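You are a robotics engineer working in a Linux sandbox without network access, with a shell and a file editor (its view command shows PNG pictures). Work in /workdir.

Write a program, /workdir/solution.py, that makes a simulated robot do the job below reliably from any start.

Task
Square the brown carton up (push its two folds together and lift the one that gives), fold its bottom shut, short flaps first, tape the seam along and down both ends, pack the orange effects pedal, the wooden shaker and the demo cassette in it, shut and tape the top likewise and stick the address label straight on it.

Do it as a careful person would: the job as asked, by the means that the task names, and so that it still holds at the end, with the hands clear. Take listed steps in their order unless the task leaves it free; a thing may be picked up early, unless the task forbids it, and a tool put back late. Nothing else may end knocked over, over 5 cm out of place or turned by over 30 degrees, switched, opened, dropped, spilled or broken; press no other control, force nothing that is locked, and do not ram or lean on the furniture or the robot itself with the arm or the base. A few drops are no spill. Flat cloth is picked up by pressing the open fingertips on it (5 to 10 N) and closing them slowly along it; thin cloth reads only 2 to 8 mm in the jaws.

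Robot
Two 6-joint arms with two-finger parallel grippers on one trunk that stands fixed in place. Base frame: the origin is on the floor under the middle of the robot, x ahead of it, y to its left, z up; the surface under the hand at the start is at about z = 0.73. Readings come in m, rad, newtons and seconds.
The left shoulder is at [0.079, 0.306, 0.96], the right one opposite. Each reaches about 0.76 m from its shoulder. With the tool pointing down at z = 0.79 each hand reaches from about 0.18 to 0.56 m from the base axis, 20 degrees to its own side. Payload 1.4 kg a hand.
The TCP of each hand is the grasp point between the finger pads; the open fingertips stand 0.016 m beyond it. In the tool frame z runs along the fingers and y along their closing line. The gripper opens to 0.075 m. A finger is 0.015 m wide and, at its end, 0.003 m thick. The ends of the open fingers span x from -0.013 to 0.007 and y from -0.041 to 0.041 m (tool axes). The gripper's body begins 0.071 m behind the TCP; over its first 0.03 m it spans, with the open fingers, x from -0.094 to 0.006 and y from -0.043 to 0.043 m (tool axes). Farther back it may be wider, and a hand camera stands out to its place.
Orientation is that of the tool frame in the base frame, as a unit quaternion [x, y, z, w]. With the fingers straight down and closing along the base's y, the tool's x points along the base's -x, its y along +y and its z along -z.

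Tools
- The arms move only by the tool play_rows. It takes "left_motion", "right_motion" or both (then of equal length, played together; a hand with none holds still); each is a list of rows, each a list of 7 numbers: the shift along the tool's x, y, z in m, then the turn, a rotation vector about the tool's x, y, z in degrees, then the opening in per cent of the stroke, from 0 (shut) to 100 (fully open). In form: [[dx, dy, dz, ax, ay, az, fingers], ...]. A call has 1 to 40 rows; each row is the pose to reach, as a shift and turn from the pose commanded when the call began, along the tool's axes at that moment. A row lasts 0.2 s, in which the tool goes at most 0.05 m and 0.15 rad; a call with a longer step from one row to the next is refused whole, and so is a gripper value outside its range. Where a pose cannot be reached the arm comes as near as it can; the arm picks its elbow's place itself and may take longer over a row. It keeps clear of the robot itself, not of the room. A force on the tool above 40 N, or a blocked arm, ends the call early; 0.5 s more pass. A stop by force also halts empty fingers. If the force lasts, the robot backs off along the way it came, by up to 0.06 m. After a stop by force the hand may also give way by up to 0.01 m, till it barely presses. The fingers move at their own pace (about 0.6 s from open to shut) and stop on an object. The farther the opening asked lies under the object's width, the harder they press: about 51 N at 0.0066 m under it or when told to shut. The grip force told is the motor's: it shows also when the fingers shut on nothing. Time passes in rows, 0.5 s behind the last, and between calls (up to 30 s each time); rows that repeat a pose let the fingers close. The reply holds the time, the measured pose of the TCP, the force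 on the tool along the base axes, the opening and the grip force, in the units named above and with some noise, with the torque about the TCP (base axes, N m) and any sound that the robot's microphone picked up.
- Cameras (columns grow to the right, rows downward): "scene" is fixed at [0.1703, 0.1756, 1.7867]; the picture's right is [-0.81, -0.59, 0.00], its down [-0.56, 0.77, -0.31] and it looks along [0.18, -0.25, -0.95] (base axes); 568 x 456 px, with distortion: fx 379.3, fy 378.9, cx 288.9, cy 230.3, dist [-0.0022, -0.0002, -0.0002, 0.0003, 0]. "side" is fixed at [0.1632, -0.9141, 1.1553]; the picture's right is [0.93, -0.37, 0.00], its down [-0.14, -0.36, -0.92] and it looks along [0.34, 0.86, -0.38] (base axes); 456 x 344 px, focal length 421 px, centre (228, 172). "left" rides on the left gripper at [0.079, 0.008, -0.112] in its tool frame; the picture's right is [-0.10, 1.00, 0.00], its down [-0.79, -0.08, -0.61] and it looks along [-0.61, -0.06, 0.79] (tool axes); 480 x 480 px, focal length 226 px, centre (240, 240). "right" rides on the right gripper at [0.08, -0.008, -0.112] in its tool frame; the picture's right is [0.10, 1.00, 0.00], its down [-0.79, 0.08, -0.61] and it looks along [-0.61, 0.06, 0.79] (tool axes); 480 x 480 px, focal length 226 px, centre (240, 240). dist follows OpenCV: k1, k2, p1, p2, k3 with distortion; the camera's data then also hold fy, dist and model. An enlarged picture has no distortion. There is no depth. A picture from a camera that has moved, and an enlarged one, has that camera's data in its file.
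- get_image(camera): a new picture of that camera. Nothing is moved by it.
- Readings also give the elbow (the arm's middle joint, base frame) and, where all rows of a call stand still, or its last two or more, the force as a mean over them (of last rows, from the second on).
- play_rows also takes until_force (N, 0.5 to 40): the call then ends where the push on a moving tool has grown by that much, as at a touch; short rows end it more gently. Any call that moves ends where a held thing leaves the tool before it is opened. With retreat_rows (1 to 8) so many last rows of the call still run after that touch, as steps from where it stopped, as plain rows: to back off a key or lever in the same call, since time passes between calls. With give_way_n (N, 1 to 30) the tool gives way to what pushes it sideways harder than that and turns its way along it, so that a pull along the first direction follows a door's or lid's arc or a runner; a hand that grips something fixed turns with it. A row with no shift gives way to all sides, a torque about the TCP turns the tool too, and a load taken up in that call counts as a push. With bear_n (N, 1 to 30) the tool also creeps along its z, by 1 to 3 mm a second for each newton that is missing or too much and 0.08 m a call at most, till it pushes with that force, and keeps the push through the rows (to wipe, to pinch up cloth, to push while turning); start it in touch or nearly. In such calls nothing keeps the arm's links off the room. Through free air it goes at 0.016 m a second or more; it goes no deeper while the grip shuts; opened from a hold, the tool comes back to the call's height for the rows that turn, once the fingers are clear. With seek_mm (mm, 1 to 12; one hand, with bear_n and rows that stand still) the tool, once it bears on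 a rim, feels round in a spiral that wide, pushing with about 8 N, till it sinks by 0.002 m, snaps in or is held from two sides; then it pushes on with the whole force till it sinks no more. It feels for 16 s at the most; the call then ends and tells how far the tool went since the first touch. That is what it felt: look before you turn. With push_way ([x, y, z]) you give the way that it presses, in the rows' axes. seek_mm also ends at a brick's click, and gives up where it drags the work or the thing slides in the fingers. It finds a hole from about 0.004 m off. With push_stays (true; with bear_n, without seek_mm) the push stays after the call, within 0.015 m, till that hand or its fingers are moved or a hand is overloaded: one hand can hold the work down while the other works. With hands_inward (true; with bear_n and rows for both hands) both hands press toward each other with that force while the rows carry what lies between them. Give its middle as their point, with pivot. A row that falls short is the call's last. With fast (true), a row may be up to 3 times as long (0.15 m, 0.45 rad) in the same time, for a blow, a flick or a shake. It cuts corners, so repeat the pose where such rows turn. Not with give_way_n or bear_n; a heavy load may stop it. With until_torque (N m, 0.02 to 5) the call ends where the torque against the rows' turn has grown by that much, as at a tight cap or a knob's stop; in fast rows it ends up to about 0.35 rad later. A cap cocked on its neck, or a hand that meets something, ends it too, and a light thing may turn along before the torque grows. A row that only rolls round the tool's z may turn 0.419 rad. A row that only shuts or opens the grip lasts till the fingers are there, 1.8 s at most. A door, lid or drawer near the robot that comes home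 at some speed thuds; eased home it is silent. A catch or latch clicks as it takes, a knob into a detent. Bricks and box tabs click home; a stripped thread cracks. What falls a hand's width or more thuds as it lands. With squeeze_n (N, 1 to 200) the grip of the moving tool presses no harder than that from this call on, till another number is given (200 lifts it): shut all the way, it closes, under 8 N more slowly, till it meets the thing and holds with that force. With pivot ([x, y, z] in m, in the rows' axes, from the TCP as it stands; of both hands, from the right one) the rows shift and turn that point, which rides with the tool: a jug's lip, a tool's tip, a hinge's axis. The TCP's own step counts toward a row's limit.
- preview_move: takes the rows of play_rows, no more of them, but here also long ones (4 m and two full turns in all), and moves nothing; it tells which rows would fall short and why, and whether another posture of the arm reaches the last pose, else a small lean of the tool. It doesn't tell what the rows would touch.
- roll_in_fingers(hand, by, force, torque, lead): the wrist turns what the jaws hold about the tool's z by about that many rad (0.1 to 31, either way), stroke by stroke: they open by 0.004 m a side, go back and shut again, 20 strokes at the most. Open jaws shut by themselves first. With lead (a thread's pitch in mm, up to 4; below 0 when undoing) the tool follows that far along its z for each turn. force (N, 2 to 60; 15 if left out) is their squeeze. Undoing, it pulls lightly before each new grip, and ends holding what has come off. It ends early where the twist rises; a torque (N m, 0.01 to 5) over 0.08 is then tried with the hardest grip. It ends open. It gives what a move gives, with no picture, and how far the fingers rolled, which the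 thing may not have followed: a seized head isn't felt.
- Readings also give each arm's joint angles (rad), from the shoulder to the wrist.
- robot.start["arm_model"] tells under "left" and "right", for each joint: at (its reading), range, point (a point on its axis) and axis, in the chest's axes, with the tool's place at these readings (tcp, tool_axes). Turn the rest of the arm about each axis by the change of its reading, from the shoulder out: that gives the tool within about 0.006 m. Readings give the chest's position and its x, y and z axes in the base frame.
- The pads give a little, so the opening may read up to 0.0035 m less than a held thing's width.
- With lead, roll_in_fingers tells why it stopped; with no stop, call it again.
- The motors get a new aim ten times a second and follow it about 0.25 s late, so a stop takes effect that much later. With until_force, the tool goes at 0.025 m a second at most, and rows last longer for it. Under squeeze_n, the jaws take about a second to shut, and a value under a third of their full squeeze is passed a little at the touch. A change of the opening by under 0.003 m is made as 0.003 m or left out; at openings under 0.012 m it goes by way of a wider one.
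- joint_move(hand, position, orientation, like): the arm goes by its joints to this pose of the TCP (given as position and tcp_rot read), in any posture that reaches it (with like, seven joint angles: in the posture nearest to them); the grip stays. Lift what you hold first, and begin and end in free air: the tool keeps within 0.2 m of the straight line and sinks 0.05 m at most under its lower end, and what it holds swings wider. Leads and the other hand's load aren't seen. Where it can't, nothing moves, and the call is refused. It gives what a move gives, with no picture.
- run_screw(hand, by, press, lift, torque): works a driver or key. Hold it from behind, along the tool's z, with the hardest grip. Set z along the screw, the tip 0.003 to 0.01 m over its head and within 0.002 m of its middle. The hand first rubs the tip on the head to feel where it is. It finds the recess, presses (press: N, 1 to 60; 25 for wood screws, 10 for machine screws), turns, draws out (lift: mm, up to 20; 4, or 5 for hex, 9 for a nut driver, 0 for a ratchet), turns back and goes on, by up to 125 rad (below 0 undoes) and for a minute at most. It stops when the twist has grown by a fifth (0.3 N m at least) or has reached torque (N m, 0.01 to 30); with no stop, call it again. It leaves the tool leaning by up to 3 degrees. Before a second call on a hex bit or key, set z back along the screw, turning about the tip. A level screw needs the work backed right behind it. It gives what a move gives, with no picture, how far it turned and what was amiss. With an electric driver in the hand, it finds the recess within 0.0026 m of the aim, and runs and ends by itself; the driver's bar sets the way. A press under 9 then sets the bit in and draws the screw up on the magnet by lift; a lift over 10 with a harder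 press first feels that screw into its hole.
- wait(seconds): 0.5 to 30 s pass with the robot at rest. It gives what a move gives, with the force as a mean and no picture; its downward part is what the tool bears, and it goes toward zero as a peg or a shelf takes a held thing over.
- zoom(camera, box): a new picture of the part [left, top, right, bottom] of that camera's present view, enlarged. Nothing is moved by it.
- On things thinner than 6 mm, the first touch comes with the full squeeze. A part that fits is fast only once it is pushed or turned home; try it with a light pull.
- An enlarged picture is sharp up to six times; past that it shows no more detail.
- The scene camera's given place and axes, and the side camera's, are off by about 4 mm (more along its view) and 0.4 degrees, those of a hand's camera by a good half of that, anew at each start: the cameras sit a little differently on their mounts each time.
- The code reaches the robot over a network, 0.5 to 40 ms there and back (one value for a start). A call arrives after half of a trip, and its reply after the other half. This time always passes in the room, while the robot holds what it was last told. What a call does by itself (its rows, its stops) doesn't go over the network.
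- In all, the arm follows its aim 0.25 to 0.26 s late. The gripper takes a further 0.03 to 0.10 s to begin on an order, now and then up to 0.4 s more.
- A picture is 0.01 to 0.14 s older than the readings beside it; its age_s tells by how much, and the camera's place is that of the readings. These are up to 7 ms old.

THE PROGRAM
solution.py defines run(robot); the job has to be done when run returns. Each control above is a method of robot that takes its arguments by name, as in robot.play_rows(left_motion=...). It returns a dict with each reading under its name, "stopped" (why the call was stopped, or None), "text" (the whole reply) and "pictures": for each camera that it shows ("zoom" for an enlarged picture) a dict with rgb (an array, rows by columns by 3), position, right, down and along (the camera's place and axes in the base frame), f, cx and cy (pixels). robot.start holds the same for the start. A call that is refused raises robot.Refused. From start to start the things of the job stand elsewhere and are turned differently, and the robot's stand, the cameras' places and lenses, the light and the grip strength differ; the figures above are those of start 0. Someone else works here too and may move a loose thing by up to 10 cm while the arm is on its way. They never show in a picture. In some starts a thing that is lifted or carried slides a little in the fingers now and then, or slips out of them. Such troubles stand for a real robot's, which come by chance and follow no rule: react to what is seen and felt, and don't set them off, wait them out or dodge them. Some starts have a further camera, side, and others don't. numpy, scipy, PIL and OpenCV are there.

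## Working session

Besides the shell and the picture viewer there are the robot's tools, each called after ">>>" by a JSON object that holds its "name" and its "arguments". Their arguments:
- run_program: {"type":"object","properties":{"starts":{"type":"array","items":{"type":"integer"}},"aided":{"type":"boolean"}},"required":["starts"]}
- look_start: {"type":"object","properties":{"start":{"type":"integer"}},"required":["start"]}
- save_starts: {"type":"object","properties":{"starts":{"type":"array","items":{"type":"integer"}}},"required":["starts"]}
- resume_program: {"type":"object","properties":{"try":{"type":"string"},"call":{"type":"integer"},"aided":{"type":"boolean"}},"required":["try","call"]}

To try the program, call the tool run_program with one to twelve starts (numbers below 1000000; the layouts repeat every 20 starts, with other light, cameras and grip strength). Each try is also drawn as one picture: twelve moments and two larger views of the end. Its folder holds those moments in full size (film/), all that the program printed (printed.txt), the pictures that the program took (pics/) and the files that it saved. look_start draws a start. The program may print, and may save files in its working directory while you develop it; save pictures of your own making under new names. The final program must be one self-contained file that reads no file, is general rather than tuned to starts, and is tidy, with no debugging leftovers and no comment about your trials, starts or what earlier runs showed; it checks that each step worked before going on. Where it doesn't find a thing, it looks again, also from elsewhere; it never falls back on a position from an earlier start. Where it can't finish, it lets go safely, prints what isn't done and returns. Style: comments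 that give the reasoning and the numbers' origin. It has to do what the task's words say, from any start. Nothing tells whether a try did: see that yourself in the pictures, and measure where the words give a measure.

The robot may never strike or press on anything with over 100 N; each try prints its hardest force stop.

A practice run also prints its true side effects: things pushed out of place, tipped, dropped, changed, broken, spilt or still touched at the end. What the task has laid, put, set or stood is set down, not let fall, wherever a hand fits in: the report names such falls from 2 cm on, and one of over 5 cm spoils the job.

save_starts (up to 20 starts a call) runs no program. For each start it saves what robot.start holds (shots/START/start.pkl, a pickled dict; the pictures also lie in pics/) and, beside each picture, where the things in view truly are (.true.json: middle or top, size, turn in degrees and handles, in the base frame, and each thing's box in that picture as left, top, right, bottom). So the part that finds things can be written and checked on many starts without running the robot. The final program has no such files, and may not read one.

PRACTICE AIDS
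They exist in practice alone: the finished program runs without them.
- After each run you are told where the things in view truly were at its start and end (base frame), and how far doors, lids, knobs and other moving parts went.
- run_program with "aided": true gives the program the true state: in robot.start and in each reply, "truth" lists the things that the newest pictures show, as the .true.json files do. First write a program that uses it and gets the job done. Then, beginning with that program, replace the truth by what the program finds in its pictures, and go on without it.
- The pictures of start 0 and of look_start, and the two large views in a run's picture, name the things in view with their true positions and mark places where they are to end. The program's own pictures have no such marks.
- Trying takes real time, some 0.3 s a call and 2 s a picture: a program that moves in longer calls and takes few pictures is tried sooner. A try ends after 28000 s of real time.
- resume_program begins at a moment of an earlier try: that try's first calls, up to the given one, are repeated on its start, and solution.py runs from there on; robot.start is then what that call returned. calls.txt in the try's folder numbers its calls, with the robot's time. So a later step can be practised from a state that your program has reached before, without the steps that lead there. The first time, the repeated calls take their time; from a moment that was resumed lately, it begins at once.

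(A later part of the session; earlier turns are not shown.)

```bash
cd /workdir; cat src/j_handle.py src/l_fold.py
```

```text
from h_survey import *

LOOSE = ("effects pedal", "shaker", "cassette", "tape gun")
GUN_WEIGHT, GUN_MIDDLE = 4.3, vec(0.025, 0, 0.029)  # N, as the arm feels it; where that acts in the gun's frame


def comfort(ease):
    """The worth of an ease: it falls steeply under a quarter (5 degrees to a joint's stop, or 8 mm of room)."""
    return np.minimum(4 * ease, 0.8 + 0.8 * ease)


def gun_grasp(flipped, lean=15.0):
    """On the handle near the roll, deep enough for the pads to bear the gun's moment; flipped: camera to the roller."""
    along = xyz(sin(lean), 0, -cos(lean))
    return Pose(vec(-0.055, -0.017, 0.029) + 0.006 * along, aim(along, vec(1 if flipped else -1, 0, 0)))


def grasps(thing):
    """Ways to take a thing from above, across its width: the tool in the thing's frame, and how much each is liked.

    A lean along the thing leaves the pads flat on it. A lean across it (the last array) tips the thing.
    """
    if thing.name == "tape gun":
        lean = vec(0, 15, 30)
        return gun_grasp(False, lean), -np.abs(lean - 15) / 100, 0 * lean
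    height = thing.hulls[0][:, 2].max()
    lean, across, side = grid(np.arange(-45, 46, 15), np.arange(-40, 41, 10), (-1, 1))
    along = xyz(sin(lean), 0, -cos(lean))
    tool = tipped(vec(0, 0, max(height - 0.028, 0.006)), aim(along, xyz(side, 0, 0)))
    return tool, -np.abs(lean) / 300 - np.abs(across) / 40, across


def tipping(thing, degrees):
    """A thing's frame, tipped about one of its long lower edges."""
    edge = xyz(0, -np.sign(degrees) * thing.blocks[0].half[1], 0)
    return Pose(edge, turn(vec(1, 0, 0), degrees)) * Pose(-edge)


class Handler(Surveyor):
    """Touching, taking and putting down."""

    def __init__(self, robot):
        super().__init__(robot)
        self.held = {}  # hand: (thing, the tool in the thing's frame)
        self.zone = []  # the room that the work on the carton will need

    def pressing(self, hand, pose, force):
        """The command for fingertips that are at `pose` and exert `force`."""
        return self.arm[hand].pushing(pose, (force, pose(0, 0, TIP)))

    def tip(self, hand):
        return self.pose(hand)(0, 0, TIP)

    def settle(self, hand, pose, command=None):
        """Go to a pose in free air, and take out the 2 to 4 mm that the joints' friction leaves."""
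        self.glide({hand: command or pose}, speed=0.08, hold=1)
        for _ in range(2):
            miss = pose.p - self.pose(hand).p
            if np.linalg.norm(miss) < 0.0015:
                break
            self.glide({hand: self.cmd[hand].moved(np.clip(miss, -0.008, 0.008))}, hold=1)

    def land(self, hand, pose):
        """Set the fingertips down on what should lie at `pose`; returns how much higher it does."""
        for depth in (0.012, 0.02, 0.028):  # the arm gives about 2 mm to a newton
            self.move({hand: pose.moved(-depth * UP)}, speed=0.06)
            if self.force(hand)[2] > 3:
                break
        return (self.tip(hand) - pose(0, 0, TIP))[2]

    def fixed(self):
        return self.obstacles(self.carton, *(self.things[name] for name in LOOSE))[1:]

    def rate(self, stations, far):
        """The ease of each of several plans; a station is (hand, its pose in each plan, opening, what it works on)."""
        return np.min([np.minimum(self.ease(hand, poses, far, [BENCH_TOP] + near, opening), 1.0)
                       for hand, poses, opening, near in stations], 0)

    def styles_for(self, stations, count, liking):
        """For each of `count` plans, the style that suits one hand best; stations(plans, styles) gives its poses."""
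        plan, style = grid(np.arange(count), np.arange(len(liking)))
        own = stations(plan, style)
        ease = self.rate(own, self.fixed())
        roomy = self.rate(own, self.obstacles(self.carton)[1:]) > np.minimum(0.3, ease - 0.01)
        return (comfort(ease) + liking[style] + 0.8 * roomy).reshape(count, -1).argmax(1)

    def judge(self, stations, swept=None):
        """The worth of each of several plans: its ease, less 0.8 for each loose thing that would have to give way.

        `swept` holds, for each plan, the balls that the carton or the gun goes through.
        """
        def scores(far):
            ease = self.rate(stations, far)
            return ease if swept is None else np.minimum(ease, clearance(swept, far + self.trunk) / 0.03)

        alone = scores(self.fixed())
        each = np.array([alone] + [scores(thing.solid()) for thing in self.on_bench() if thing.name in LOOSE])
        blocking = each < np.minimum(0.3, alone)
        ease = np.where(blocking, 1, each).min(0)
        return comfort(ease) - 0.8 * blocking.sum(0), ease

    def room_for(self, stations, k, swept=None):
        """All that plan k goes through, as an obstacle."""
        balls = [arm_balls(self.arm[h], self.arm[h].solve(poses[k])[0], self.carried(h, w)) for h, poses, w, _ in stations]
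        return Cloud("work", np.vstack(balls + ([] if swept is None else [swept[k]])))

    def arrange(self, stations, liking, swept=None):
        """Choose one of the plans for some work on the carton, and put aside the loose things that are in its way."""
        worth, ease = self.judge(stations, swept)
        k = int((worth + liking).argmax())
        log("arrange", k, round(ease[k], 2), round(worth[k], 2), [round(float(self.rate([(h, p[k], w, n)], self.fixed())), 2) for h, p, w, n in stations])  #D
        if ease[k] < 0:
            raise Failed("there is no room for the hands")
        keep_off = [self.room_for(stations, k, swept)] + self.zone
        for thing in self.on_bench():
            balls = np.vstack([block.balls(0.004) for block in thing.solid()]) if thing.name in LOOSE else None
            if balls is not None and clearance(balls, keep_off) < 0.005:
                self.put_aside(thing, keep_off)
        return k

    def can_take(self, hand, thing, poses):
        """The ease of coming to a thing at these poses, or of leaving it."""
        stations = [(hand, pose, self.opening_for(thing), []) for pose in (poses, poses * Pose(-0.06 * UP))]
        return self.rate(stations, self.obstacles(thing)[1:])

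    def ways_to_take(self, hand, thing, choices=None):
        """(score, tool in the thing's frame, tool in the base frame) of the grasps that this hand has room for."""
        tools, liking, across = choices or grasps(thing)
        poses = thing.frame * tipping(thing, across) * tools
        ease = self.can_take(hand, thing, poses)
        scores = np.minimum(3 * ease, 0.8 + ease) + liking
        return [(scores[k], tools[k], poses[k]) for k in np.argsort(-scores) if ease[k] > 0.08]

    @staticmethod
    def opening_for(thing):
        return min(2 * thing.blocks[0].half[1] + 0.03, 0.075)

    def confirm(self, hand, thing):
        """See with a hand's camera whether a thing still lies where it did; if not, it is looked for anew."""
        others = [hull for other in self.on_bench(thing) for hull in other.shape()]
        place, match = thing.fit([self.look(hand)], place_of(thing.frame), others, (0.008, 0.008, 5))
        far, angle = thing.frame.gap(flat_pose(*place))
        log("confirm", thing.name, round(match, 2), np.round((place - place_of(thing.frame)) * (1000, 1000, 1), 1))  #D
        if match > 0.55 and far < 0.008 and angle < 6 * DEG:
            return True
        self.find(thing)
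        return False

    def take(self, hand, thing, tool, pose):
        """Grasp a thing at `pose` and lift it a little. False if it has been moved or wasn't caught."""
        above = pose * Pose(-0.06 * UP)
        self.move({hand: [self.opening_for(thing)]})
        self.travel(hand, above, self.obstacles())
        self.settle(hand, above)
        if not self.confirm(hand, thing):
            return False
        self.move({hand: self.cmd[hand] * Pose(0.06 * UP)}, speed=0.08, hold=1)
        self.move({hand: [0.0]}, hold=4, squeeze_n=200)
        self.held[hand] = (thing, tool)
        self.load[hand] = placed(np.vstack([block.balls(min(block.half.min(), 0.016)) for block in thing.blocks]), tool.inv())
        self.last_seen, thing.frame = thing.frame, None
        self.move({hand: self.bearing_load(hand, pose.moved(0.03 * UP))}, speed=0.06, hold=1)
        self.check_hold(hand)
        return True

    def bearing_load(self, hand, pose, *loads):
        """The command for a hand that holds something; only the gun is heavy enough to bend the arm."""
        thing, tool = self.held[hand]
        weight = GUN_WEIGHT if thing.name == "tape gun" else 0.5
        return self.arm[hand].pushing(pose, (weight * UP, (pose * tool.inv())(GUN_MIDDLE)), *loads)

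    def check_hold(self, hand):
        if self.width(hand) < 0.01:
            raise Slipped(f"the {self.held[hand][0].name} is not in the hand")

    def let_go(self, hand, frame):
        thing, _ = self.held.pop(hand)
        thing.frame, self.load[hand] = frame, np.zeros((0, 4))

    def put(self, hand, frame):
        """Set what a hand holds down on the bench."""
        thing, tool = self.held[hand]
        pose = frame * tool
        self.travel(hand, self.bearing_load(hand, pose.moved(0.035 * UP)), self.obstacles(), speed=0.15)
        self.check_hold(hand)
        self.settle(hand, pose.moved(0.012 * UP), self.bearing_load(hand, pose.moved(0.012 * UP)))
        self.move({hand: pose.moved(-0.004 * UP)}, speed=0.04, hold=1)
        self.move({hand: [self.opening_for(thing)]}, hold=3)
        self.let_go(hand, frame)
        self.glide({hand: pose * Pose(-0.06 * UP)}, speed=0.1)

    def free_places(self, thing, keep_off):
        """Frames, on a 2 cm grid, where a thing lies well on the bench and has room around it."""
        frames = flat_pose(*grid(np.arange(0.2, 0.7, 0.02), np.arange(-0.66, 0.32, 0.02), np.arange(-90, 91, 15)))
        middle = frames(thing.blocks[-1 if len(thing.blocks) == 1 else 1].frame.p)
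        frames = frames[self.ground.depth(middle) > 0.06]
        balls = placed(np.vstack([block.balls(0.025) for block in thing.blocks]), frames)
        free = clearance(balls, self.obstacles(thing)[1:] + self.trunk) > 0.012
        return frames[free][clearance(balls[free], keep_off) > 0.01]

    def shift(self, thing, frames, liking, hands=HANDS):
        """Move a thing to one of these frames, as one hand can do best; again if it slips or is moved."""
        for _ in range(4):
            plans = []
            for hand in hands:
                for score, tool, pose in self.ways_to_take(hand, thing)[:6]:
                    reach = np.flatnonzero(self.arm[hand].solve(frames * tool)[1] > 0.1)
                    reach = reach[np.argsort(-liking[reach])[:150]]
                    if len(reach):
                        total = np.minimum(3 * self.can_take(hand, thing, frames[reach] * tool), 1.2) + liking[reach]
                        plans.append((score + total.max(), hand, tool, pose, frames[reach[total.argmax()]]))
            if not plans:
                raise Failed(f"the {thing.name} can't be moved")
            score, hand, tool, pose, frame = max(plans, key=lambda plan: plan[0])
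            log("shift", thing.name, hand, round(score, 2), place_of(thing.frame), place_of(frame))  #D
            try:
                if not self.take(hand, thing, tool, pose):
                    continue
                self.put(hand, frame)
            except Slipped:
                self.lost(hand)
                continue
            return self.find(thing)
        raise Failed(f"the {thing.name} could not be moved")

    def lost(self, hand):
        """After a slip: free the hand and find the thing again."""
        thing, tool = self.held[hand]
        below = place_of(self.pose(hand) * tool.inv())
        self.let_go(hand, flat_pose(*below))
        self.glide({hand: [0.075, self.pose(hand).moved(0.04 * UP)]}, speed=0.1)
        self.find(thing)

    def put_aside(self, thing, keep_off):
        frames = self.free_places(thing, keep_off)
        self.shift(thing, frames, self.liking_for(thing, frames))

    def liking_for(self, thing, frames):
        """Places nearby are liked, and for the gun those from which it can be taken for taping."""
        liking = -3 * np.linalg.norm(frames.p - thing.frame.p, axis=1)
        if thing.name == "tape gun":
            liking += 10 * np.minimum(self.arm["right"].solve(frames * gun_grasp(True))[1], 0.2)
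        return liking
from k_open import *

CREASE = 0.27  # N m: the moment at which a short flap's crease gives, measured with the arm
TUCKED = 165  # from here a short flap springs back to 90 degrees; above 80 it would wedge the long ones
LONG_REST = 50  # where a long flap springs back to from the level


def ploughing(flap, camera, forward, along):
    """The stages (angle, tool, opening, force, where that acts) of folding a short flap with one hand.

    A sideways push would slide the light carton away. So the open hand comes down astride the flap, and the slope of
    its inner finger ploughs the edge inward with a force that points mostly down. Past the level, the outer finger
    backs the wall and the jaws squeeze the flap against it.
    """
    upright = turn(flap.out, forward) @ aim(-UP, np.multiply.outer(camera, flap.along))
    shift, stages = np.multiply.outer(along, flap.along), []

    def add(angle, tip, lean, opening, force, at):
        tool = tipped(tip + shift + flap.normal(lean) * opening / 2, turn(flap.along, -lean) @ upright)
        stages.append((angle, tool, opening, force, at + shift))

    for angle in (0, 12, 25, 40, 55):
        edge, force = flap.point(angle, FLAP, CARD / 2), CREASE / (FLAP * sin(angle + 10)) if angle else 1.0
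        add(angle, edge - 0.024 * flap.direction(55) + 0.007 * flap.normal(55), 55, 0.062, -force * flap.direction(-10), edge)
    for angle, lean, slant in ((72, 42, 8), (87, 22, 2), (100, 3, -3)):
        point = flap.point(angle, 0.048, 0.003)
        add(angle, point, lean, 0.062, -CREASE / 0.048 * flap.direction(-slant), point)
    for angle in np.linspace(118, TUCKED, 4):
        point = flap.point(angle, np.interp(angle, (100, 165), (0.048, 0.038)), CARD / 2)
        opening = (flap.hinge - point) @ flap.out + np.interp(angle, (100, 135), (0.014, 0.002))
        add(angle, point, 0, opening, -(CREASE / 0.043 * sin(angle) + 1) * UP, point)
    return stages


def on_long_flap(flap, angle, off=0.004):
    """Where a fingertip pushes a long flap: far out for the leverage, yet clear of the other hand at the end."""
    return flap.point(angle, np.interp(angle, (0, 60, 90), (0.058, 0.056, 0.048)), off)


class Folder(Opener):
    """Folds the flaps of the standing carton."""

    def fold_short(self, side):
        carton = self.carton
        styles = grid((-1, 1), np.arange(-30, 31, 10), (-0.04, -0.025, -0.01, 0.01, 0.025, 0.04))
        others = carton.parts([5 - side, 6, 7])
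        stations = [("right", tool, opening, others) for _, tool, opening, _, _ in ploughing(carton.flap(side), *styles)]
        k = self.arrange([stations[i] for i in (0, 4, 5, 7, 11)], -2 * np.abs(styles[2]) - np.abs(styles[1]) / 200)
        log("short", side, [s[k] for s in styles])  #D
        stages = ploughing(carton.flap(side), *(values[k] for values in styles))
        _, first, opening, _, _ = stages[0]
        above = first.moved(0.04 * UP + 0.01 * carton.flap(side).out)
        self.move({"right": [opening]}, squeeze_n=200)
        self.travel("right", above, self.obstacles())
        for angle, tool, opening, force, at in stages:
            self.grip["right"] = opening
            self.move({"right": self.arm["right"].pushing(tool, (force, at))}, speed=0.06, spin=25, hold=1 + 2 * (angle == TUCKED))
            if angle in (55, TUCKED): peek(self, f"short {angle} w={self.width('right')} {self.force('right') @ carton.frame.R // 0.1 / 10}")  #D
        for _, tool, opening, _, _ in stages[10:6:-1]:
            self.grip["right"] = opening
            self.move({"right": tool}, speed=0.06)
        self.move({"right": self.cmd["right"].moved(0.1 * UP)}, speed=0.1)
        carton.flaps[side] = 90
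        carton.reshape()

    def plan_long(self, sides):
        """For each hand, its tool axes at four angles of its long flap; and the worst ease among them."""
        carton, axes, plans, worst = self.carton, orientations(), {}, {}
        for hand in ("left", "right", "left"):
            options, partner = [], plans.get(HANDS[hand == "left"])
            for k, angle in enumerate((0, 30, 60, 90)):
                far = self.obstacles(carton) + ([self.other(hand, partner[k])] if partner else [])
                near = [carton.body()] + carton.parts((6, 7), flaps=(90, 90, angle, angle))
                inward = axes[:, 1, 2] * (1 if hand == "right" else -1)
                poses = tipped(on_long_flap(carton.flap(sides[hand]), angle), axes)
                options.append(self.options(hand, poses, far, near, 0.0, 0.15 * inward))
            plans[hand], worst[hand] = smoothest(options)
        return min(worst.values()), sides, plans

    def fold_long(self):
        """Fold both long flaps at once, so that the two pushes cancel."""
        carton = self.carton
        self.move({h: [0.0] for h in HANDS})
        ease, sides, plans = max((self.plan_long(dict(zip(HANDS, sides))) for sides in ((2, 3), (3, 2))), key=lambda plan: plan[0])
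        log("long", round(ease, 2), sides)  #D
        if ease < 0:
            raise Failed("there is no room to fold the long flaps")
        flaps = {h: carton.flap(sides[h]) for h in HANDS}

        def tool(hand, angle, off=0.003):
            k = min(int(angle / 30), 2)
            return tipped(on_long_flap(flaps[hand], angle, off), plans[hand][k].toward(plans[hand][k + 1], min(angle / 30 - k, 1)).R)

        for h in ("right", "left"):
            self.travel(h, tool(h, 0, 0.035), self.obstacles())
        self.move({h: tool(h, 0, 0.012) for h in HANDS}, hold=1)
        # If one flap got ahead, the other hand would drag the carton along. So each fingertip is kept on its arc by
        # giving it the force that it lacks: the arm yields about 6 mm to a newton sideways and half that downward.
        forces, before = {h: -1.0 * flaps[h].normal(0) for h in HANDS}, 0
        for angle in (0, 7, 15, 25, 35, 45, 55, 67, 80, 91):
            forces, before = {h: turn(flaps[h].along, before - angle) @ forces[h] for h in HANDS}, angle
            for _ in range(3):
                self.move({h: self.pressing(h, tool(h, angle), forces[h]) for h in HANDS}, speed=0.06, hold=1)
                lags = {h: tool(h, angle)(0, 0, TIP) - self.tip(h) for h in HANDS}
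                forces = {h: np.clip(forces[h] + lags[h] / vec(0.006, 0.006, 0.0035), -14, 14) for h in HANDS}
                log(now(self), "push", angle, [(np.round(1000 * lags[h] @ carton.frame.R), np.round(forces[h] @ carton.frame.R, 1)) for h in HANDS])  #D
                if max(np.linalg.norm(lag) for lag in lags.values()) < 0.005:
                    break
            if angle in (25, 55, 91): peek(self, f"long {angle}")  #D
        self.move({h: [tool(h, angle) for angle in (75, 55, 35)] + [tool(h, 35, 0.03)] for h in HANDS}, speed=0.06)
        carton.flaps[2:] = LONG_REST
        carton.reshape(shear=90)

    def drag(self, goals, liking):
        """Pinch a long flap and slide the standing carton to one of these frames."""
        carton = self.carton
        goal, side, camera, forward = grid(np.arange(len(goals.p)), (2, 3), (-1, 1), (-30, -15, 0, 15, 30))
        flaps = [carton.flap(k, Pose()) for k in range(4)]
        tools = Pose.stack([tipped(flaps[k].point(carton.flaps[k], FLAP - 0.02),
                                   turn(flaps[k].along, -carton.flaps[k]) @ turn(flaps[k].out, lean) @ aim(-UP, way * flaps[k].along))
                            for k, way, lean in zip(side, camera, forward)])
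        start, end, back = carton.frame * tools, goals[goal] * tools, Pose(-0.05 * UP)
        k = self.arrange([("right", pose, 0.024, []) for pose in (start * back, start, end, end * back)],
                         liking[goal] - np.abs(forward) / 200, placed(carton.blocks[0].balls(0.015), goals[goal]))
        log("drag", place_of(carton.frame), place_of(goals[goal[k]]), side[k], camera[k], forward[k])  #D
        self.move({"right": [0.024]})
        self.travel("right", start[k] * back, self.obstacles())
        self.settle("right", start[k])
        self.move({"right": [0.0]}, hold=3, squeeze_n=200)
        way = [carton.frame.toward(goals[goal[k]], share) * tools[k] for share in (0.25, 0.5, 0.75, 1)]
        self.move({"right": way}, speed=0.06, spin=20, hold=2)
        self.move({"right": [0.024] * 3 + [end[k] * back]}, speed=0.08)
        carton.frame = goals[goal[k]]
        self.track()
```

```bash
cd /workdir; cat src/m_tape.py src/n_turn.py t/r3.py t/dbg.py t/p6.py t/offp.py
```

```text
from l_fold import *

ROLLER, ROLLER_RADIUS = vec(0.1415, -0.05, 0.029), 0.012  # the roller's middle, in the gun's frame
END = LONG + CARD / 2 + ROLLER_RADIUS  # from the carton's middle to that of a roller on an end wall
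LEG = 0.062  # how far down the ends the roller goes; the tape stops about 15 mm short of that


def strip(top):
    """The roller's place along the seam and over the top, and the gun's pitch, at the turning points of a strip.

    The tape wraps the roller on one side only, so the gun has to pitch forward as it goes round the carton. On a high
    carton it pitches further, which keeps its handle under the left arm. At 39 degrees its blade meets the last wall.
    """
    return ((-END - 0.02, -0.055, -10), (-END, 0.012, -10), (0.04, 0.012, 25),
            (END, 0.012, np.interp(top, (0.105, 0.179), (62, 78))), (END, -LEG, 50), (END, -LEG, 33), (END + 0.03, -LEG, 45))


def gun_at(frame, top, along, up, pitch):
    """The gun's frame with its roller over the seam, which it follows from right to left."""
    return frame * Pose((-along, 0, top + up), aim(vec(0, -1, 0), vec(sin(pitch), 0, -cos(pitch)))) * Pose(-ROLLER)


def leaning(azimuth, lean, roll):
    """Tool axes that lean from straight down toward an azimuth; at roll 0 the camera is underneath."""
    return aim(heading(azimuth) * sin(lean)[..., None] - UP * cos(lean)[..., None], -UP) @ turn(UP, roll)


def holding(frame, top, lean, yaw=0.0):
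    """The open left hand with one fingertip on each long flap."""
    return frame * tipped(xyz(-0.03, 0, top), leaning(yaw + 0 * lean, lean, 0))


def least_gap(some, others):
    """The gap between two sets of balls, for each of a stack of them."""
    a, b = some[..., :3], others[..., :3]
    square = dot(a, a)[..., None] + dot(b, b)[..., None, :] - 2 * a @ b.swapaxes(-1, -2)
    return (np.sqrt(np.abs(square)) - some[..., 3, None] - others[..., None, :, 3]).min((-1, -2))


class Taper(Folder):
    """Tapes the seam with the tape gun."""

    def strip_room(self, frames, top):
        """The right hand's stations for a strip, and the balls that the gun goes through."""
        guns = [gun_at(frames, top, *point) for point in strip(top)]
        balls = np.vstack([block.balls(0.025) for block in self.things["tape gun"].blocks])
        return ([("right", gun * gun_grasp(True), 0.024, []) for gun in guns], np.concatenate([placed(balls, gun) for gun in guns], -2))

    def anchors(self, frames, top, styles):
        """For each frame: the left hand pressing on the far left corner, past the gun at that end; and its ease."""
        right, gun = self.arm["right"], placed(np.vstack([block.balls(0.02) for block in self.things["tape gun"].blocks]), gun_grasp(True).inv())
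        carried = np.vstack([hand_balls(0.024)[32:], gun])
        passing = np.concatenate([arm_balls(right, right.solve(gun_at(frames, top, *point) * gun_grasp(True))[0], carried)
                                  for point in strip(top)[3::2]], -2)
        lid = span((-LONG, LONG), (-SHORT, SHORT), (0, top))
        poses, eases = [], []
        for along, *angles in zip(*styles):
            tool = tipped(vec(-along, 0.04, top), leaning(*angles))
            poses.append(frames * tool)
            balls = arm_balls(self.arm["left"], self.arm["left"].solve(poses[-1])[0], hand_balls(0.0))
            eases.append(np.minimum(self.ease("left", poses[-1], self.fixed(), (), 0.0), least_gap(balls[:, 16:], passing) / 0.03)
                         - (clearance(placed(hand_balls(0.0)[8:], tool), [lid]) < 0.001))
        best = np.argmax(eases, 0), np.arange(len(frames.p))
        return Pose.stack(poses)[best], np.array(eases)[best]

    def take_gun(self):
        """Take the gun with the camera toward its roller: only so can the wrist follow it round the carton."""
        gun = self.things["tape gun"]
        choices = (Pose.stack([gun_grasp(True)]), vec(0), vec(0))
        for _ in range(5):
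            ways = self.ways_to_take("right", gun, choices)
            if not ways:
                frames = self.free_places(gun, self.zone)
                frames = frames[self.arm["right"].solve(frames * gun_grasp(True))[1] > 0.1]
                frames = frames[self.can_take("right", gun, frames * gun_grasp(True)) > 0.3]
                self.shift(gun, frames, self.liking_for(gun, frames))
                continue
            try:
                if self.take("right", gun, *ways[0][1:]):
                    return
            except Slipped:
                self.lost("right")
        raise Failed("the tape gun could not be taken")

    def tape(self):
        carton = self.carton
        top = 2 * carton.body().half[2]
        stations, swept = self.strip_room(Pose.stack([carton.frame]), top)
        self.arrange(stations, 0.0, swept)
        self.park("left", self.obstacles())
        self.take_gun()
        rest, tool = self.last_seen, self.held["right"][1]
        self.travel("right", self.bearing_load("right", gun_at(carton.frame, top, -END - 0.04, 0, -10) * tool), self.obstacles(), 0.15)
        self.check_hold("right")
        self.hold_shut(top)
        self.first_end(top)
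        # The tape keeps the flaps shut from here on, and the roller's own pressure keeps the carton in its place.
        self.lift_off("left", -0.5 * carton.frame.R[:, 0])
        self.move({"left": [0.0]})
        self.park("left", self.obstacles() + [Cloud("gun", swept[0])])
        self.second_end(top)
        self.lift_off("left")
        self.park("left", self.obstacles(), np.vstack(carton.shape()))
        self.put("right", rest)

    def lift_off(self, hand, aside=0.0):
        now = self.pose(hand)
        self.move({hand: [now, now.moved(0.04 * (UP + aside))]}, speed=0.07)

    def hold_shut(self, top):
        """Press both long flaps down with the left hand; its 16 N also keep the carton from sliding."""
        carton = self.carton
        lean, yaw = grid(np.arange(20, 66, 5), np.arange(-30, 31, 10))
        poses = holding(carton.frame, top, lean, yaw)
        ease = self.rate([("left", poses.moved(rise * UP), 0.06, [carton.body()]) for rise in (0, 0.06)], self.obstacles(carton)[1:])
        pose = poses[int((ease - np.abs(yaw) / 100 - np.abs(lean - 40) / 200).argmax())]
        log("holder", round(ease.max(), 2))  #D
        self.move({"left": [0.06]})
        self.travel("left", pose.moved(0.08 * UP), self.obstacles())
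        self.move({"left": [pose.moved(0.045 * UP), self.pressing("left", pose.moved(0.02 * UP), -9 * UP),
                            self.pressing("left", pose, -16 * UP)]}, speed=0.06, hold=2)
        peek(self, f"held {carton.frame.inv()(self.tip('left'))} {self.force('left')}")  #D
        carton.flaps[2:] = 90
        carton.reshape()

    def roller(self, top):
        """Where the roller is: along the seam, and over the top."""
        x, _, z = self.carton.frame.inv()((self.pose("right") * self.held["right"][1].inv())(ROLLER))
        return -x, z - top

    def roll(self, top, along, up, pitch, forward=0.0, down=0.0, hold=1):
        """Bring the roller to a place and have it push there with these forces; returns where it has got to."""
        frame, tool = self.carton.frame, self.held["right"][1]
        gun = gun_at(frame, top, along, up, pitch)
        command = self.bearing_load("right", gun * tool, (-forward * frame.R[:, 0] - down * UP, gun(ROLLER)))
        self.move({"right": command}, speed=0.04, spin=15, hold=hold)
        self.check_hold("right")
        log(now(self), "roll", np.round([along * 1000, up * 1000, pitch, forward, down]), np.round(1000 * frame.inv()((self.pose("right") * tool.inv())(ROLLER)) * (-1, 1, 1) - (0, 0, 1000 * top)), np.round((self.force("right") + 4.3 * UP) @ frame.R))  #D
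        return self.roller(top)

    def first_end(self, top):
        """Roll the tape up the right end and onto the top. It sticks where the roller presses with 2 N or more."""
        self.roll(top, *strip(top)[0])
        self.roll(top, -END, -0.055, -10, 2, hold=2)
        wall = self.roll(top, -END + 0.004, -0.055, -10, 4, hold=2)[0]
        # Pushed at the wall, the roller is raised until it snaps over the edge. It would fall back if pressed down before.
        for up in np.arange(-0.012, 0.031, 0.003):
            along, level = self.roll(top, wall + max(up, 0), up, -10, 4)
            if along > wall + 0.022:
                break
        else:
            raise Failed("the roller does not get over the carton's edge")
        for along, down in zip(np.linspace(along + 0.01, -0.03, 3), (3, 5, 5)):
            self.roll(top, along, level, -5, 2, down, hold=2)
        peek(self, "first end")  #D

    def second_end(self, top):
        """Roll on along the seam and down the left end, and cut the tape."""
        level, steep = self.roller(top)[1], strip(top)[3][2]
        for along, pitch in ((0.02, 15), (0.05, 35), (0.07, 55), (0.085, steep)):
            along = self.roll(top, along, level, pitch, 1, 6, hold=2)[0]
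        peek(self, "top")  #D
        # A push on the wall would shove the carton away, so the left hand pins it down.
        styles = grid((0.03, 0.06, 0.085), np.arange(-60, 31, 15), np.arange(30, 66, 10), np.arange(-90, 31, 30))
        poses, ease = self.anchors(Pose.stack([self.carton.frame]), top, styles)
        log("anchor", np.round(ease, 2), self.carton.frame.inv()(poses[0](0, 0, TIP)))  #D
        self.travel("left", poses[0].moved(0.025 * UP), self.obstacles())
        self.move({"left": [poses[0], self.pressing("left", poses[0], -16 * UP)]}, speed=0.06, hold=1)
        peek(self, f"anchor {self.carton.frame.inv()(self.tip('left'))} {self.force('left')}")  #D
        level = self.roller(top)[1]
        for along in along + np.arange(0.006, 0.08, 0.006):
            wall, up = self.roll(top, along, level, steep, 1.5, 4)
            if up < level - 0.008:
                break
        else:
            raise Failed("the roller does not find the carton's far edge")
        wall = self.roll(top, wall, level - 0.024, steep, -2)[0]
        for up, pitch in ((0.03, (steep + 50) / 2), (LEG, 50)):
            self.roll(top, wall, level - ROLLER_RADIUS - up, pitch, -4, 1)
        peek(self, "second end")  #D
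        wall, up = self.roller(top)
        for pitch in (42, 33):
            self.roll(top, wall, up, pitch, -3, hold=2)
        self.roll(top, wall + 0.035, up, 45)
        peek(self, "cut")  #D
from m_tape import *

# Held between two fingertips high up near its front, the carton swings with its open end toward the robot.
# Their way, in its frame: up, down till the far edge of that end stands on the bench, and in an arc round that edge.
SWING = [vec(0, -0.042, z) for z in (0.14, 0.16, 0.18)] + [vec(0, -0.022, 0.2)]
SWING += [vec(0, -0.075, up) + turn(vec(1, 0, 0), -angle) @ vec(0, -0.12, 0.14)
          for angle, up in ((60, 0.025), (60, -0.002), (70, -0.003), (80, -0.003), (90, -0.004))]
SWING_ROOM = span((-0.108, 0.108), (-0.1, 0.125), (0, 0.18))
SIDE = {"left": -1, "right": 1}


class Turner(Taper):
    """Chooses where the carton is worked on, brings it there and turns it over."""

    def work_room(self, frames, tops):
        """The stations that matter most for the choice of a work place, and the balls swept there."""
        stations, swept = [], [placed(SWING_ROOM.balls(0.02), frames)]
        for top in tops:
            own, balls = self.strip_room(frames, top)
            stations += own + [("left", holding(frames, top + rise, 55), 0.06, []) for rise in (0, 0.06)]
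            swept.append(balls)
        if max(tops) > 0.15:
            for h, lean, yaw in (("left", 60, 20), ("right", 45, -40)):
                axes = turn(UP, yaw) @ aim(vec(-SIDE[h] * sin(lean), 0, -cos(lean)), -UP)
                stations += [(h, frames * tipped(point + (SIDE[h] * 0.12, 0, 0), axes), 0.0, []) for point in SWING[::4]]
        return stations, np.concatenate(swept, -2)

    def work_places(self, tops, frames=None):
        """Frames for the standing carton, the best first, and their worth for closing it at these heights."""
        frames = frames or flat_pose(*grid(np.arange(0.36, 0.51, 0.02), np.arange(-0.34, -0.05, 0.02), np.arange(-78, -49, 4)))
        worth, ease = self.judge(*self.work_room(frames, tops))
        worth += 15 * np.minimum(self.ground.depth(frames(SWING_ROOM.corners()[::2] * 0.9)).min(-1), 0)
        # Of equally good places, those in the middle of what the arms can do leave the most room for error.
        worth -= 2 * np.linalg.norm(frames.p[:, :2] - (0.42, -0.21), axis=1) + np.abs(bearing(frames.R[..., 0]) + 64) / 100
        order = np.argsort(-worth)[:300]
        frames, worth, ease = frames[order], worth[order], ease[order]
        styles = np.array([(0.085, -45, 60, -30), (0.085, -45, 60, -90), (0.085, -30, 55, -30), (0.06, -15, 50, -30)], float).T
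        worth += comfort(np.min([ease] + [self.anchors(frames, top, styles)[1] for top in tops], 0)) - comfort(ease)
        order = np.argsort(-worth)[:24]
        log("places", np.round(place_of(frames[order[0]]), 3), np.round(worth[order[[0, -1]]], 2))  #D
        return frames[order], worth[order]

    def reserve(self, tops):
        """Keep the best work place free of loose things from now on."""
        stations, swept = self.work_room(self.work_places(tops)[0][:1], tops)
        self.zone = [self.room_for(stations, 0, swept)]

    def bring_to_work(self, tops):
        """Slide the carton back if it has strayed to where the gun can't follow it."""
        for _ in range(3):
            here = self.work_places(tops, Pose.stack([self.carton.frame]))[1][0]
            frames, worth = self.work_places(tops)
            if here > min(worth[0] - 0.35, 0.9):
                return
            self.drag(frames, worth)

    def lay_down(self):
        """Lay the carton, which stands on its open end, on its far wall."""
        carton = self.carton
        frame, u = carton.frame, carton.frame.R[:, 0]
        self.move({h: [0.0] for h in HANDS})
        wall = span((-0.108, 0.108), (-0.2, 0.2), (-0.05, 0.35)).within(frame)
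        tools = {}
        for h in HANDS:
            axes = frame.R @ turn(vec(0, 1, 0), SIDE[h] * 90) @ orientations(60)
            options = [self.options(h, tipped(frame(point) + SIDE[h] * 0.108 * u, axes), self.obstacles(carton), [wall], 0.0,
                                    0.3 * np.abs(axes[..., 2] @ u)) for point in SWING]
            tools[h], ease = smoothest(options, weight=2)
            log("lay", h, round(ease, 2))  #D
        self.arrange([(h, Pose.stack([pose]), 0.0, []) for h in HANDS for pose in tools[h][::4]], 0.0,
                     placed(SWING_ROOM.balls(0.02), frame)[None])

        def beside(hand, k, gap, rise=0.0):
            return tools[hand][k].moved(SIDE[hand] * gap * u + rise * UP)

        def squeezing(hand, k, force=7.0):
            return self.pressing(hand, tools[hand][k], -SIDE[hand] * force * u + 0.4 * UP)

        for h in HANDS:
            self.travel(h, beside(h, 0, 0.03, 0.02), self.obstacles())
        self.move({h: [beside(h, 0, 0.012), squeezing(h, 0, 2), squeezing(h, 0)] for h in HANDS}, speed=0.04, hold=2)
        for k in range(1, len(SWING)):
            self.move({h: squeezing(h, k) for h in HANDS}, speed=0.06)
            if k in (3, 5, 8): peek(self, f"lay {k}")  #D
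        self.move({h: [tools[h][-1], beside(h, -1, 0.03, 0.02)] for h in HANDS}, speed=0.05)
        carton.frame = frame * Pose((0, FLAP + RIM - 0.075, 0))
        carton.reshape(stance="lying", sealed=True, flaps=np.zeros(4))
        self.track()
from r2 import *
from n_turn import *
class Dev(Turner):
    def __init__(s,r): super().__init__(r); B[0]=s
T1,T2=0.179,0.105
def square(b): b.reserve((T1,T2)); b.square(); errors(b)
def stand(b):
    for _ in range(3):
        if b.carton.stance=="lying": b.stand_up(*b.work_places((T1,T2)))
def short(b):
    for s in (1,0): b.fold_short(s); b.track()
def long(b): b.fold_long(); b.track()
def bring(b): b.bring_to_work((T1,))
def tape(b): b.tape(); b.track()
def stand2(b): b.stand_up(*b.work_places((T2,)))
STEPS=[('survey',survey),('square',square),('stand',stand),('short',short),('long',long),('bring',bring),('tape',tape),('lay',Turner.lay_down),('stand2',stand2)]
def run(robot): stages(robot,Dev,STEPS)
import pickle, os, json, glob, types, traceback, time
from h_survey import *
from PIL import Image
np.set_printoptions(precision=4,suppress=True,linewidth=200)
_log=None
def log(*a):
    global _log
    if _log is None: _log=open('log.txt','a')
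    print(*a,file=_log); _log.flush()
import builtins; builtins.log=log
OFF=[0]; TRUTH={}; SHOTS=[]
def now(b): return f"[{OFF[0]+b.robot._n-1} t={b.state['t']:.0f}]"
def st(b,h,tag=''):
    P=b.pose(h); e=P.p-b.cmd[h].p
    log(now(b),f"{tag} {h}: tip",np.round(P(0,0,TIP)*1000).astype(int),'lag',np.round(e*1000).astype(int),'F',b.force(h),'w',b.width(h))
def carton_truth(b):
    T=b.state.get('truth') or []
    c=[t for t in T if t['name']=='brown carton']
    sh=lambda n:''.join(w[0] for w in n.split()[2:])
    A={sh(t['name']):t['now'] for t in T if 'now' in t and 'carton' in t['name']}
    th=A.get('lw',A.get('rw',180-A.get('bw',999)))
    return f'th={th:.0f} '+' '.join(f"{k}={A[k]:.0f}" for k in sorted(A,key=lambda k:k[::-1]) if k[-1]=='f' and abs(A[k])>1.5)+' '+' '.join(f"{t['centre']} {t['yaw']:.0f} {t['tilt']}" for t in c)
builtins.st=st; builtins.now=now; builtins.carton_truth=carton_truth
def peek(b,tag='',X=None,r=0.22,cam='side'):
    """a picture for my own eyes, and the carton's true state"""
    P=b.robot.start.get('pictures',{}) if not hasattr(b,'allcams') else b.allcams
    if cam not in P: cam='scene'
    X=b.things['carton'].middle() if X is None else X
    v=View(P[cam]); u=v.pixel(X); k=r*v.f[0]/v.pose.inv()(X)[2]
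    try:
        r=b.call('zoom',camera=cam,box=np.clip([u[0]-k,u[1]-k*.8,u[0]+k,u[1]+k*.8],0,np.r_[v.size,v.size]).tolist())
        n=OFF[0]+b.robot._n-1; save(f'pk{n:03d}',r['pictures']['zoom']['rgb']); open('peeks.txt','a').write(f'{n:03d} {tag}\n')
    except b.robot.Refused as e: log('zoom refused')
    log(now(b),'peek',tag,carton_truth(b))
builtins.peek=peek
_call=Body.call
def _spy(self,name,**a):
    r=_call(self,name,**a)
    for t in r.get('truth') or []: TRUTH[t['name']]=t
    if r.get('stopped'): log(now(self),"  !!",r['stopped'][:110])
    if name=='play_rows' and not r.get('stopped') and re.search('short|near as|clear of',r['text']): log(now(self),'  !!',[l[:200] for l in r['text'].split('\n') if re.search('short|near as|clear of',l)])
    H=[l for l in r.get('text','').split('\n') if 'sound' in l or 'microphone' in l]
    if H: log(now(self),'  !! heard:',H)
    return r
Body.call=_spy
_dev=Looker.develop
def _develop(self,camera,data):
    p=_dev(self,camera,data); self.last=p; return p
Looker.develop=_develop
def keep(name,obj): pickle.dump(obj,open(name+'.pkl','wb'))
def drawn(view,hulls,im=None,col=(255,0,255)):
    im=view.rgb.copy() if im is None else im
    for h in hulls: cv2.polylines(im,[cv2.convexHull((view.pixel(h).clip(-5e3,5e3)*16).round().astype(np.int32))],True,col,1,cv2.LINE_AA,4)
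    return im
def save(name,rgb): Image.fromarray(np.ascontiguousarray(rgb)).save(name+'.png')
NAMES={'effects pedal':('orange effects pedal',90),'shaker':('wooden shaker',90),'cassette':('demo cassette',0),'label':('address label',90),'tape gun':('tape gun',0)}
def errors(b):
    out=[]
    for k,(v,o) in NAMES.items():
        t=b.things[k]; x=[t for n,t in TRUTH.items() if v in n and 'centre' in t]
        if x and t.frame is not None: out.append(f"{k[:3]} {np.round((t.frame.p[:2]-x[0]['centre'][:2])*1000)} {wrap(bearing(t.frame.R[:,0])-x[0]['yaw']-o,180):.1f}")
    log('errors',*out)
def key(state): return '%.2f_%.4f_%.4f'%(state['t'],sum(state['left_position']),sum(state['right_position']))
def stages(robot,cls,steps):
    """steps: list of (name, function(b))"""
    done=None
    if robot.start['t']>0:
        num=lambda k: np.array([float(x) for x in k.split('_')])
        far=lambda f: np.abs((num(os.path.basename(f)[:-4])-num(key(robot.start)))*(1,300,300)).sum()
        f=min(glob.glob('/workdir/ck/*.pkl'),key=far); log('resume',f,key(robot.start))
        d,start,done,OFF[0]=pickle.load(open(f,'rb'))
        b=cls(types.SimpleNamespace(start=start)); b.__dict__.update(d); b.robot=robot
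        b.state.update({k:v for k,v in robot.start.items() if k!='pictures'})
    else:
        start=dict(robot.start); b=cls(robot); b.allcams=start['pictures']
    names=[n for n,_ in steps]
    for name,s in steps[names.index(done)+1 if done else 0:]:
        t0=time.time()
        try: s(b)
        except Exception:
            log(traceback.format_exc()[-600:]); peek(b,'failed') if b.things['carton'].frame is not None else 0; return
        b.wait(0.5); n=OFF[0]+robot._n-1
        pickle.dump(({k:v for k,v in b.__dict__.items() if k not in('robot','last')},start,name,n),open(f'/workdir/ck/{key(b.state)}.pkl','wb'))
        os.symlink(f'/workdir/ck/{key(b.state)}.pkl',f'ck_{name}.pkl') if 0 else open('marks.txt','a').write(f'{name} {n} {key(b.state)}\n')
        log(f'MARK {name} call {n} t={b.state["t"]:.0f} real {time.time()-t0:.0f}')
from offp import *
from n_turn import *
b=world(9,Turner); c=b.carton
def plough(flap,camera,forward,along):
    upright = turn(flap.out, forward) @ aim(-UP, np.multiply.outer(camera, flap.along))
    shift=np.multiply.outer(along, flap.along); out=[]
    for angle,lean in ((0,55),(25,55),(40,52),(55,45)):
        edge=flap.point(angle,FLAP,CARD/2)
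        out.append((angle,tipped(edge-0.024*flap.direction(lean)+0.007*flap.normal(lean)+shift,turn(flap.along,-lean)@upright)))
    for angle,lean in ((72,25),(90,0)):
        out.append((angle,tipped(flap.point(angle,0.05,0.003)+shift,turn(flap.along,-lean)@upright)))
    return out
S=grid((-1,1),np.arange(-60,61,10),(-0.07,-0.035,0,0.035,0.07))
for top,sealed in ((0.179,False),(0.105,True)):
  for pl in ((0.36,-0.26,-78),(0.38,-0.22,-70),(0.42,-0.2,-64),(0.44,-0.12,-58),(0.44,-0.18,-72),(0.40,-0.14,-76)):
    c.frame=flat_pose(*pl); c.reshape(stance='standing',sealed=sealed,flaps=np.array([90,90,0,0.]),shear=90); row=[]
    for side,h in ((3,'right'),(3,'left'),(2,'left'),(2,'right')):
      for other in (0,50):
        near=[c.body()]+c.parts([9-side],flaps=(90,90,other,other))
        E=np.array([np.minimum(1,b.ease(h,P,[BENCH_TOP],near,0.0)) for a,P in plough(c.flap(side),*S)]); e=E.min(0); k=e.argmax()
        row.append('%5.2f(%2d %3d %3d s%d)'%(e[k],S[0][k],S[1][k],1000*S[2][k],E[:,k].argmin()))
    print(top,pl,*row,flush=True)
from off import *
import builtins
builtins.log=print; builtins.peek=lambda *a,**k:None; builtins.now=lambda b:''
GUNS={9:(424,-571,10),4:(442,-421,16),6:(432,-489,20),12:(267,-332,-45),13:(397,-500,0),0:(512,-526,8),18:(489,-389,4),1:(484,-447,18),2:(452,-431,15),3:(475,-490,15),5:(535,-460,5),7:(445,-535,0),8:(455,-470,10),10:(640,-510,0),11:(420,-530,20),14:(425,-545,8),15:(440,-440,15),16:(440,-640,10),17:(435,-490,10),19:(435,-420,12)}
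def world(n,cls):
    b=cls(Fake(n)); T=things(n); from g_things import Ground
    for k,(v,o) in {'effects pedal':('orange effects pedal',90),'shaker':('wooden shaker',90),'cassette':('demo cassette',0),'label':('address label',90)}.items():
        if v in T: b.things[k].frame=flat_pose(*T[v]['centre'][:2],wrap(T[v]['yaw']+o,180))
    t=T.get('brown carton')
    if t: b.carton.frame=flat_pose(*t['centre'][:2],t['yaw'])
    else: t=T['brown carton inside']; b.carton.frame=flat_pose(*t['top'][:2],t['yaw'])*Pose((0,0.045,0))
    g=GUNS[n]; b.things['tape gun'].frame=flat_pose(g[0]/1000,g[1]/1000,g[2])
    b.ground=Ground(b.develop('scene',b.lens['scene']),[k.corners() for t in b.on_bench() for k in t.solid()])
    b.ground.blocks=[k for k in b.ground.blocks if k.name=='sign' or k.frame.p[1]>0.15]
    return b
```

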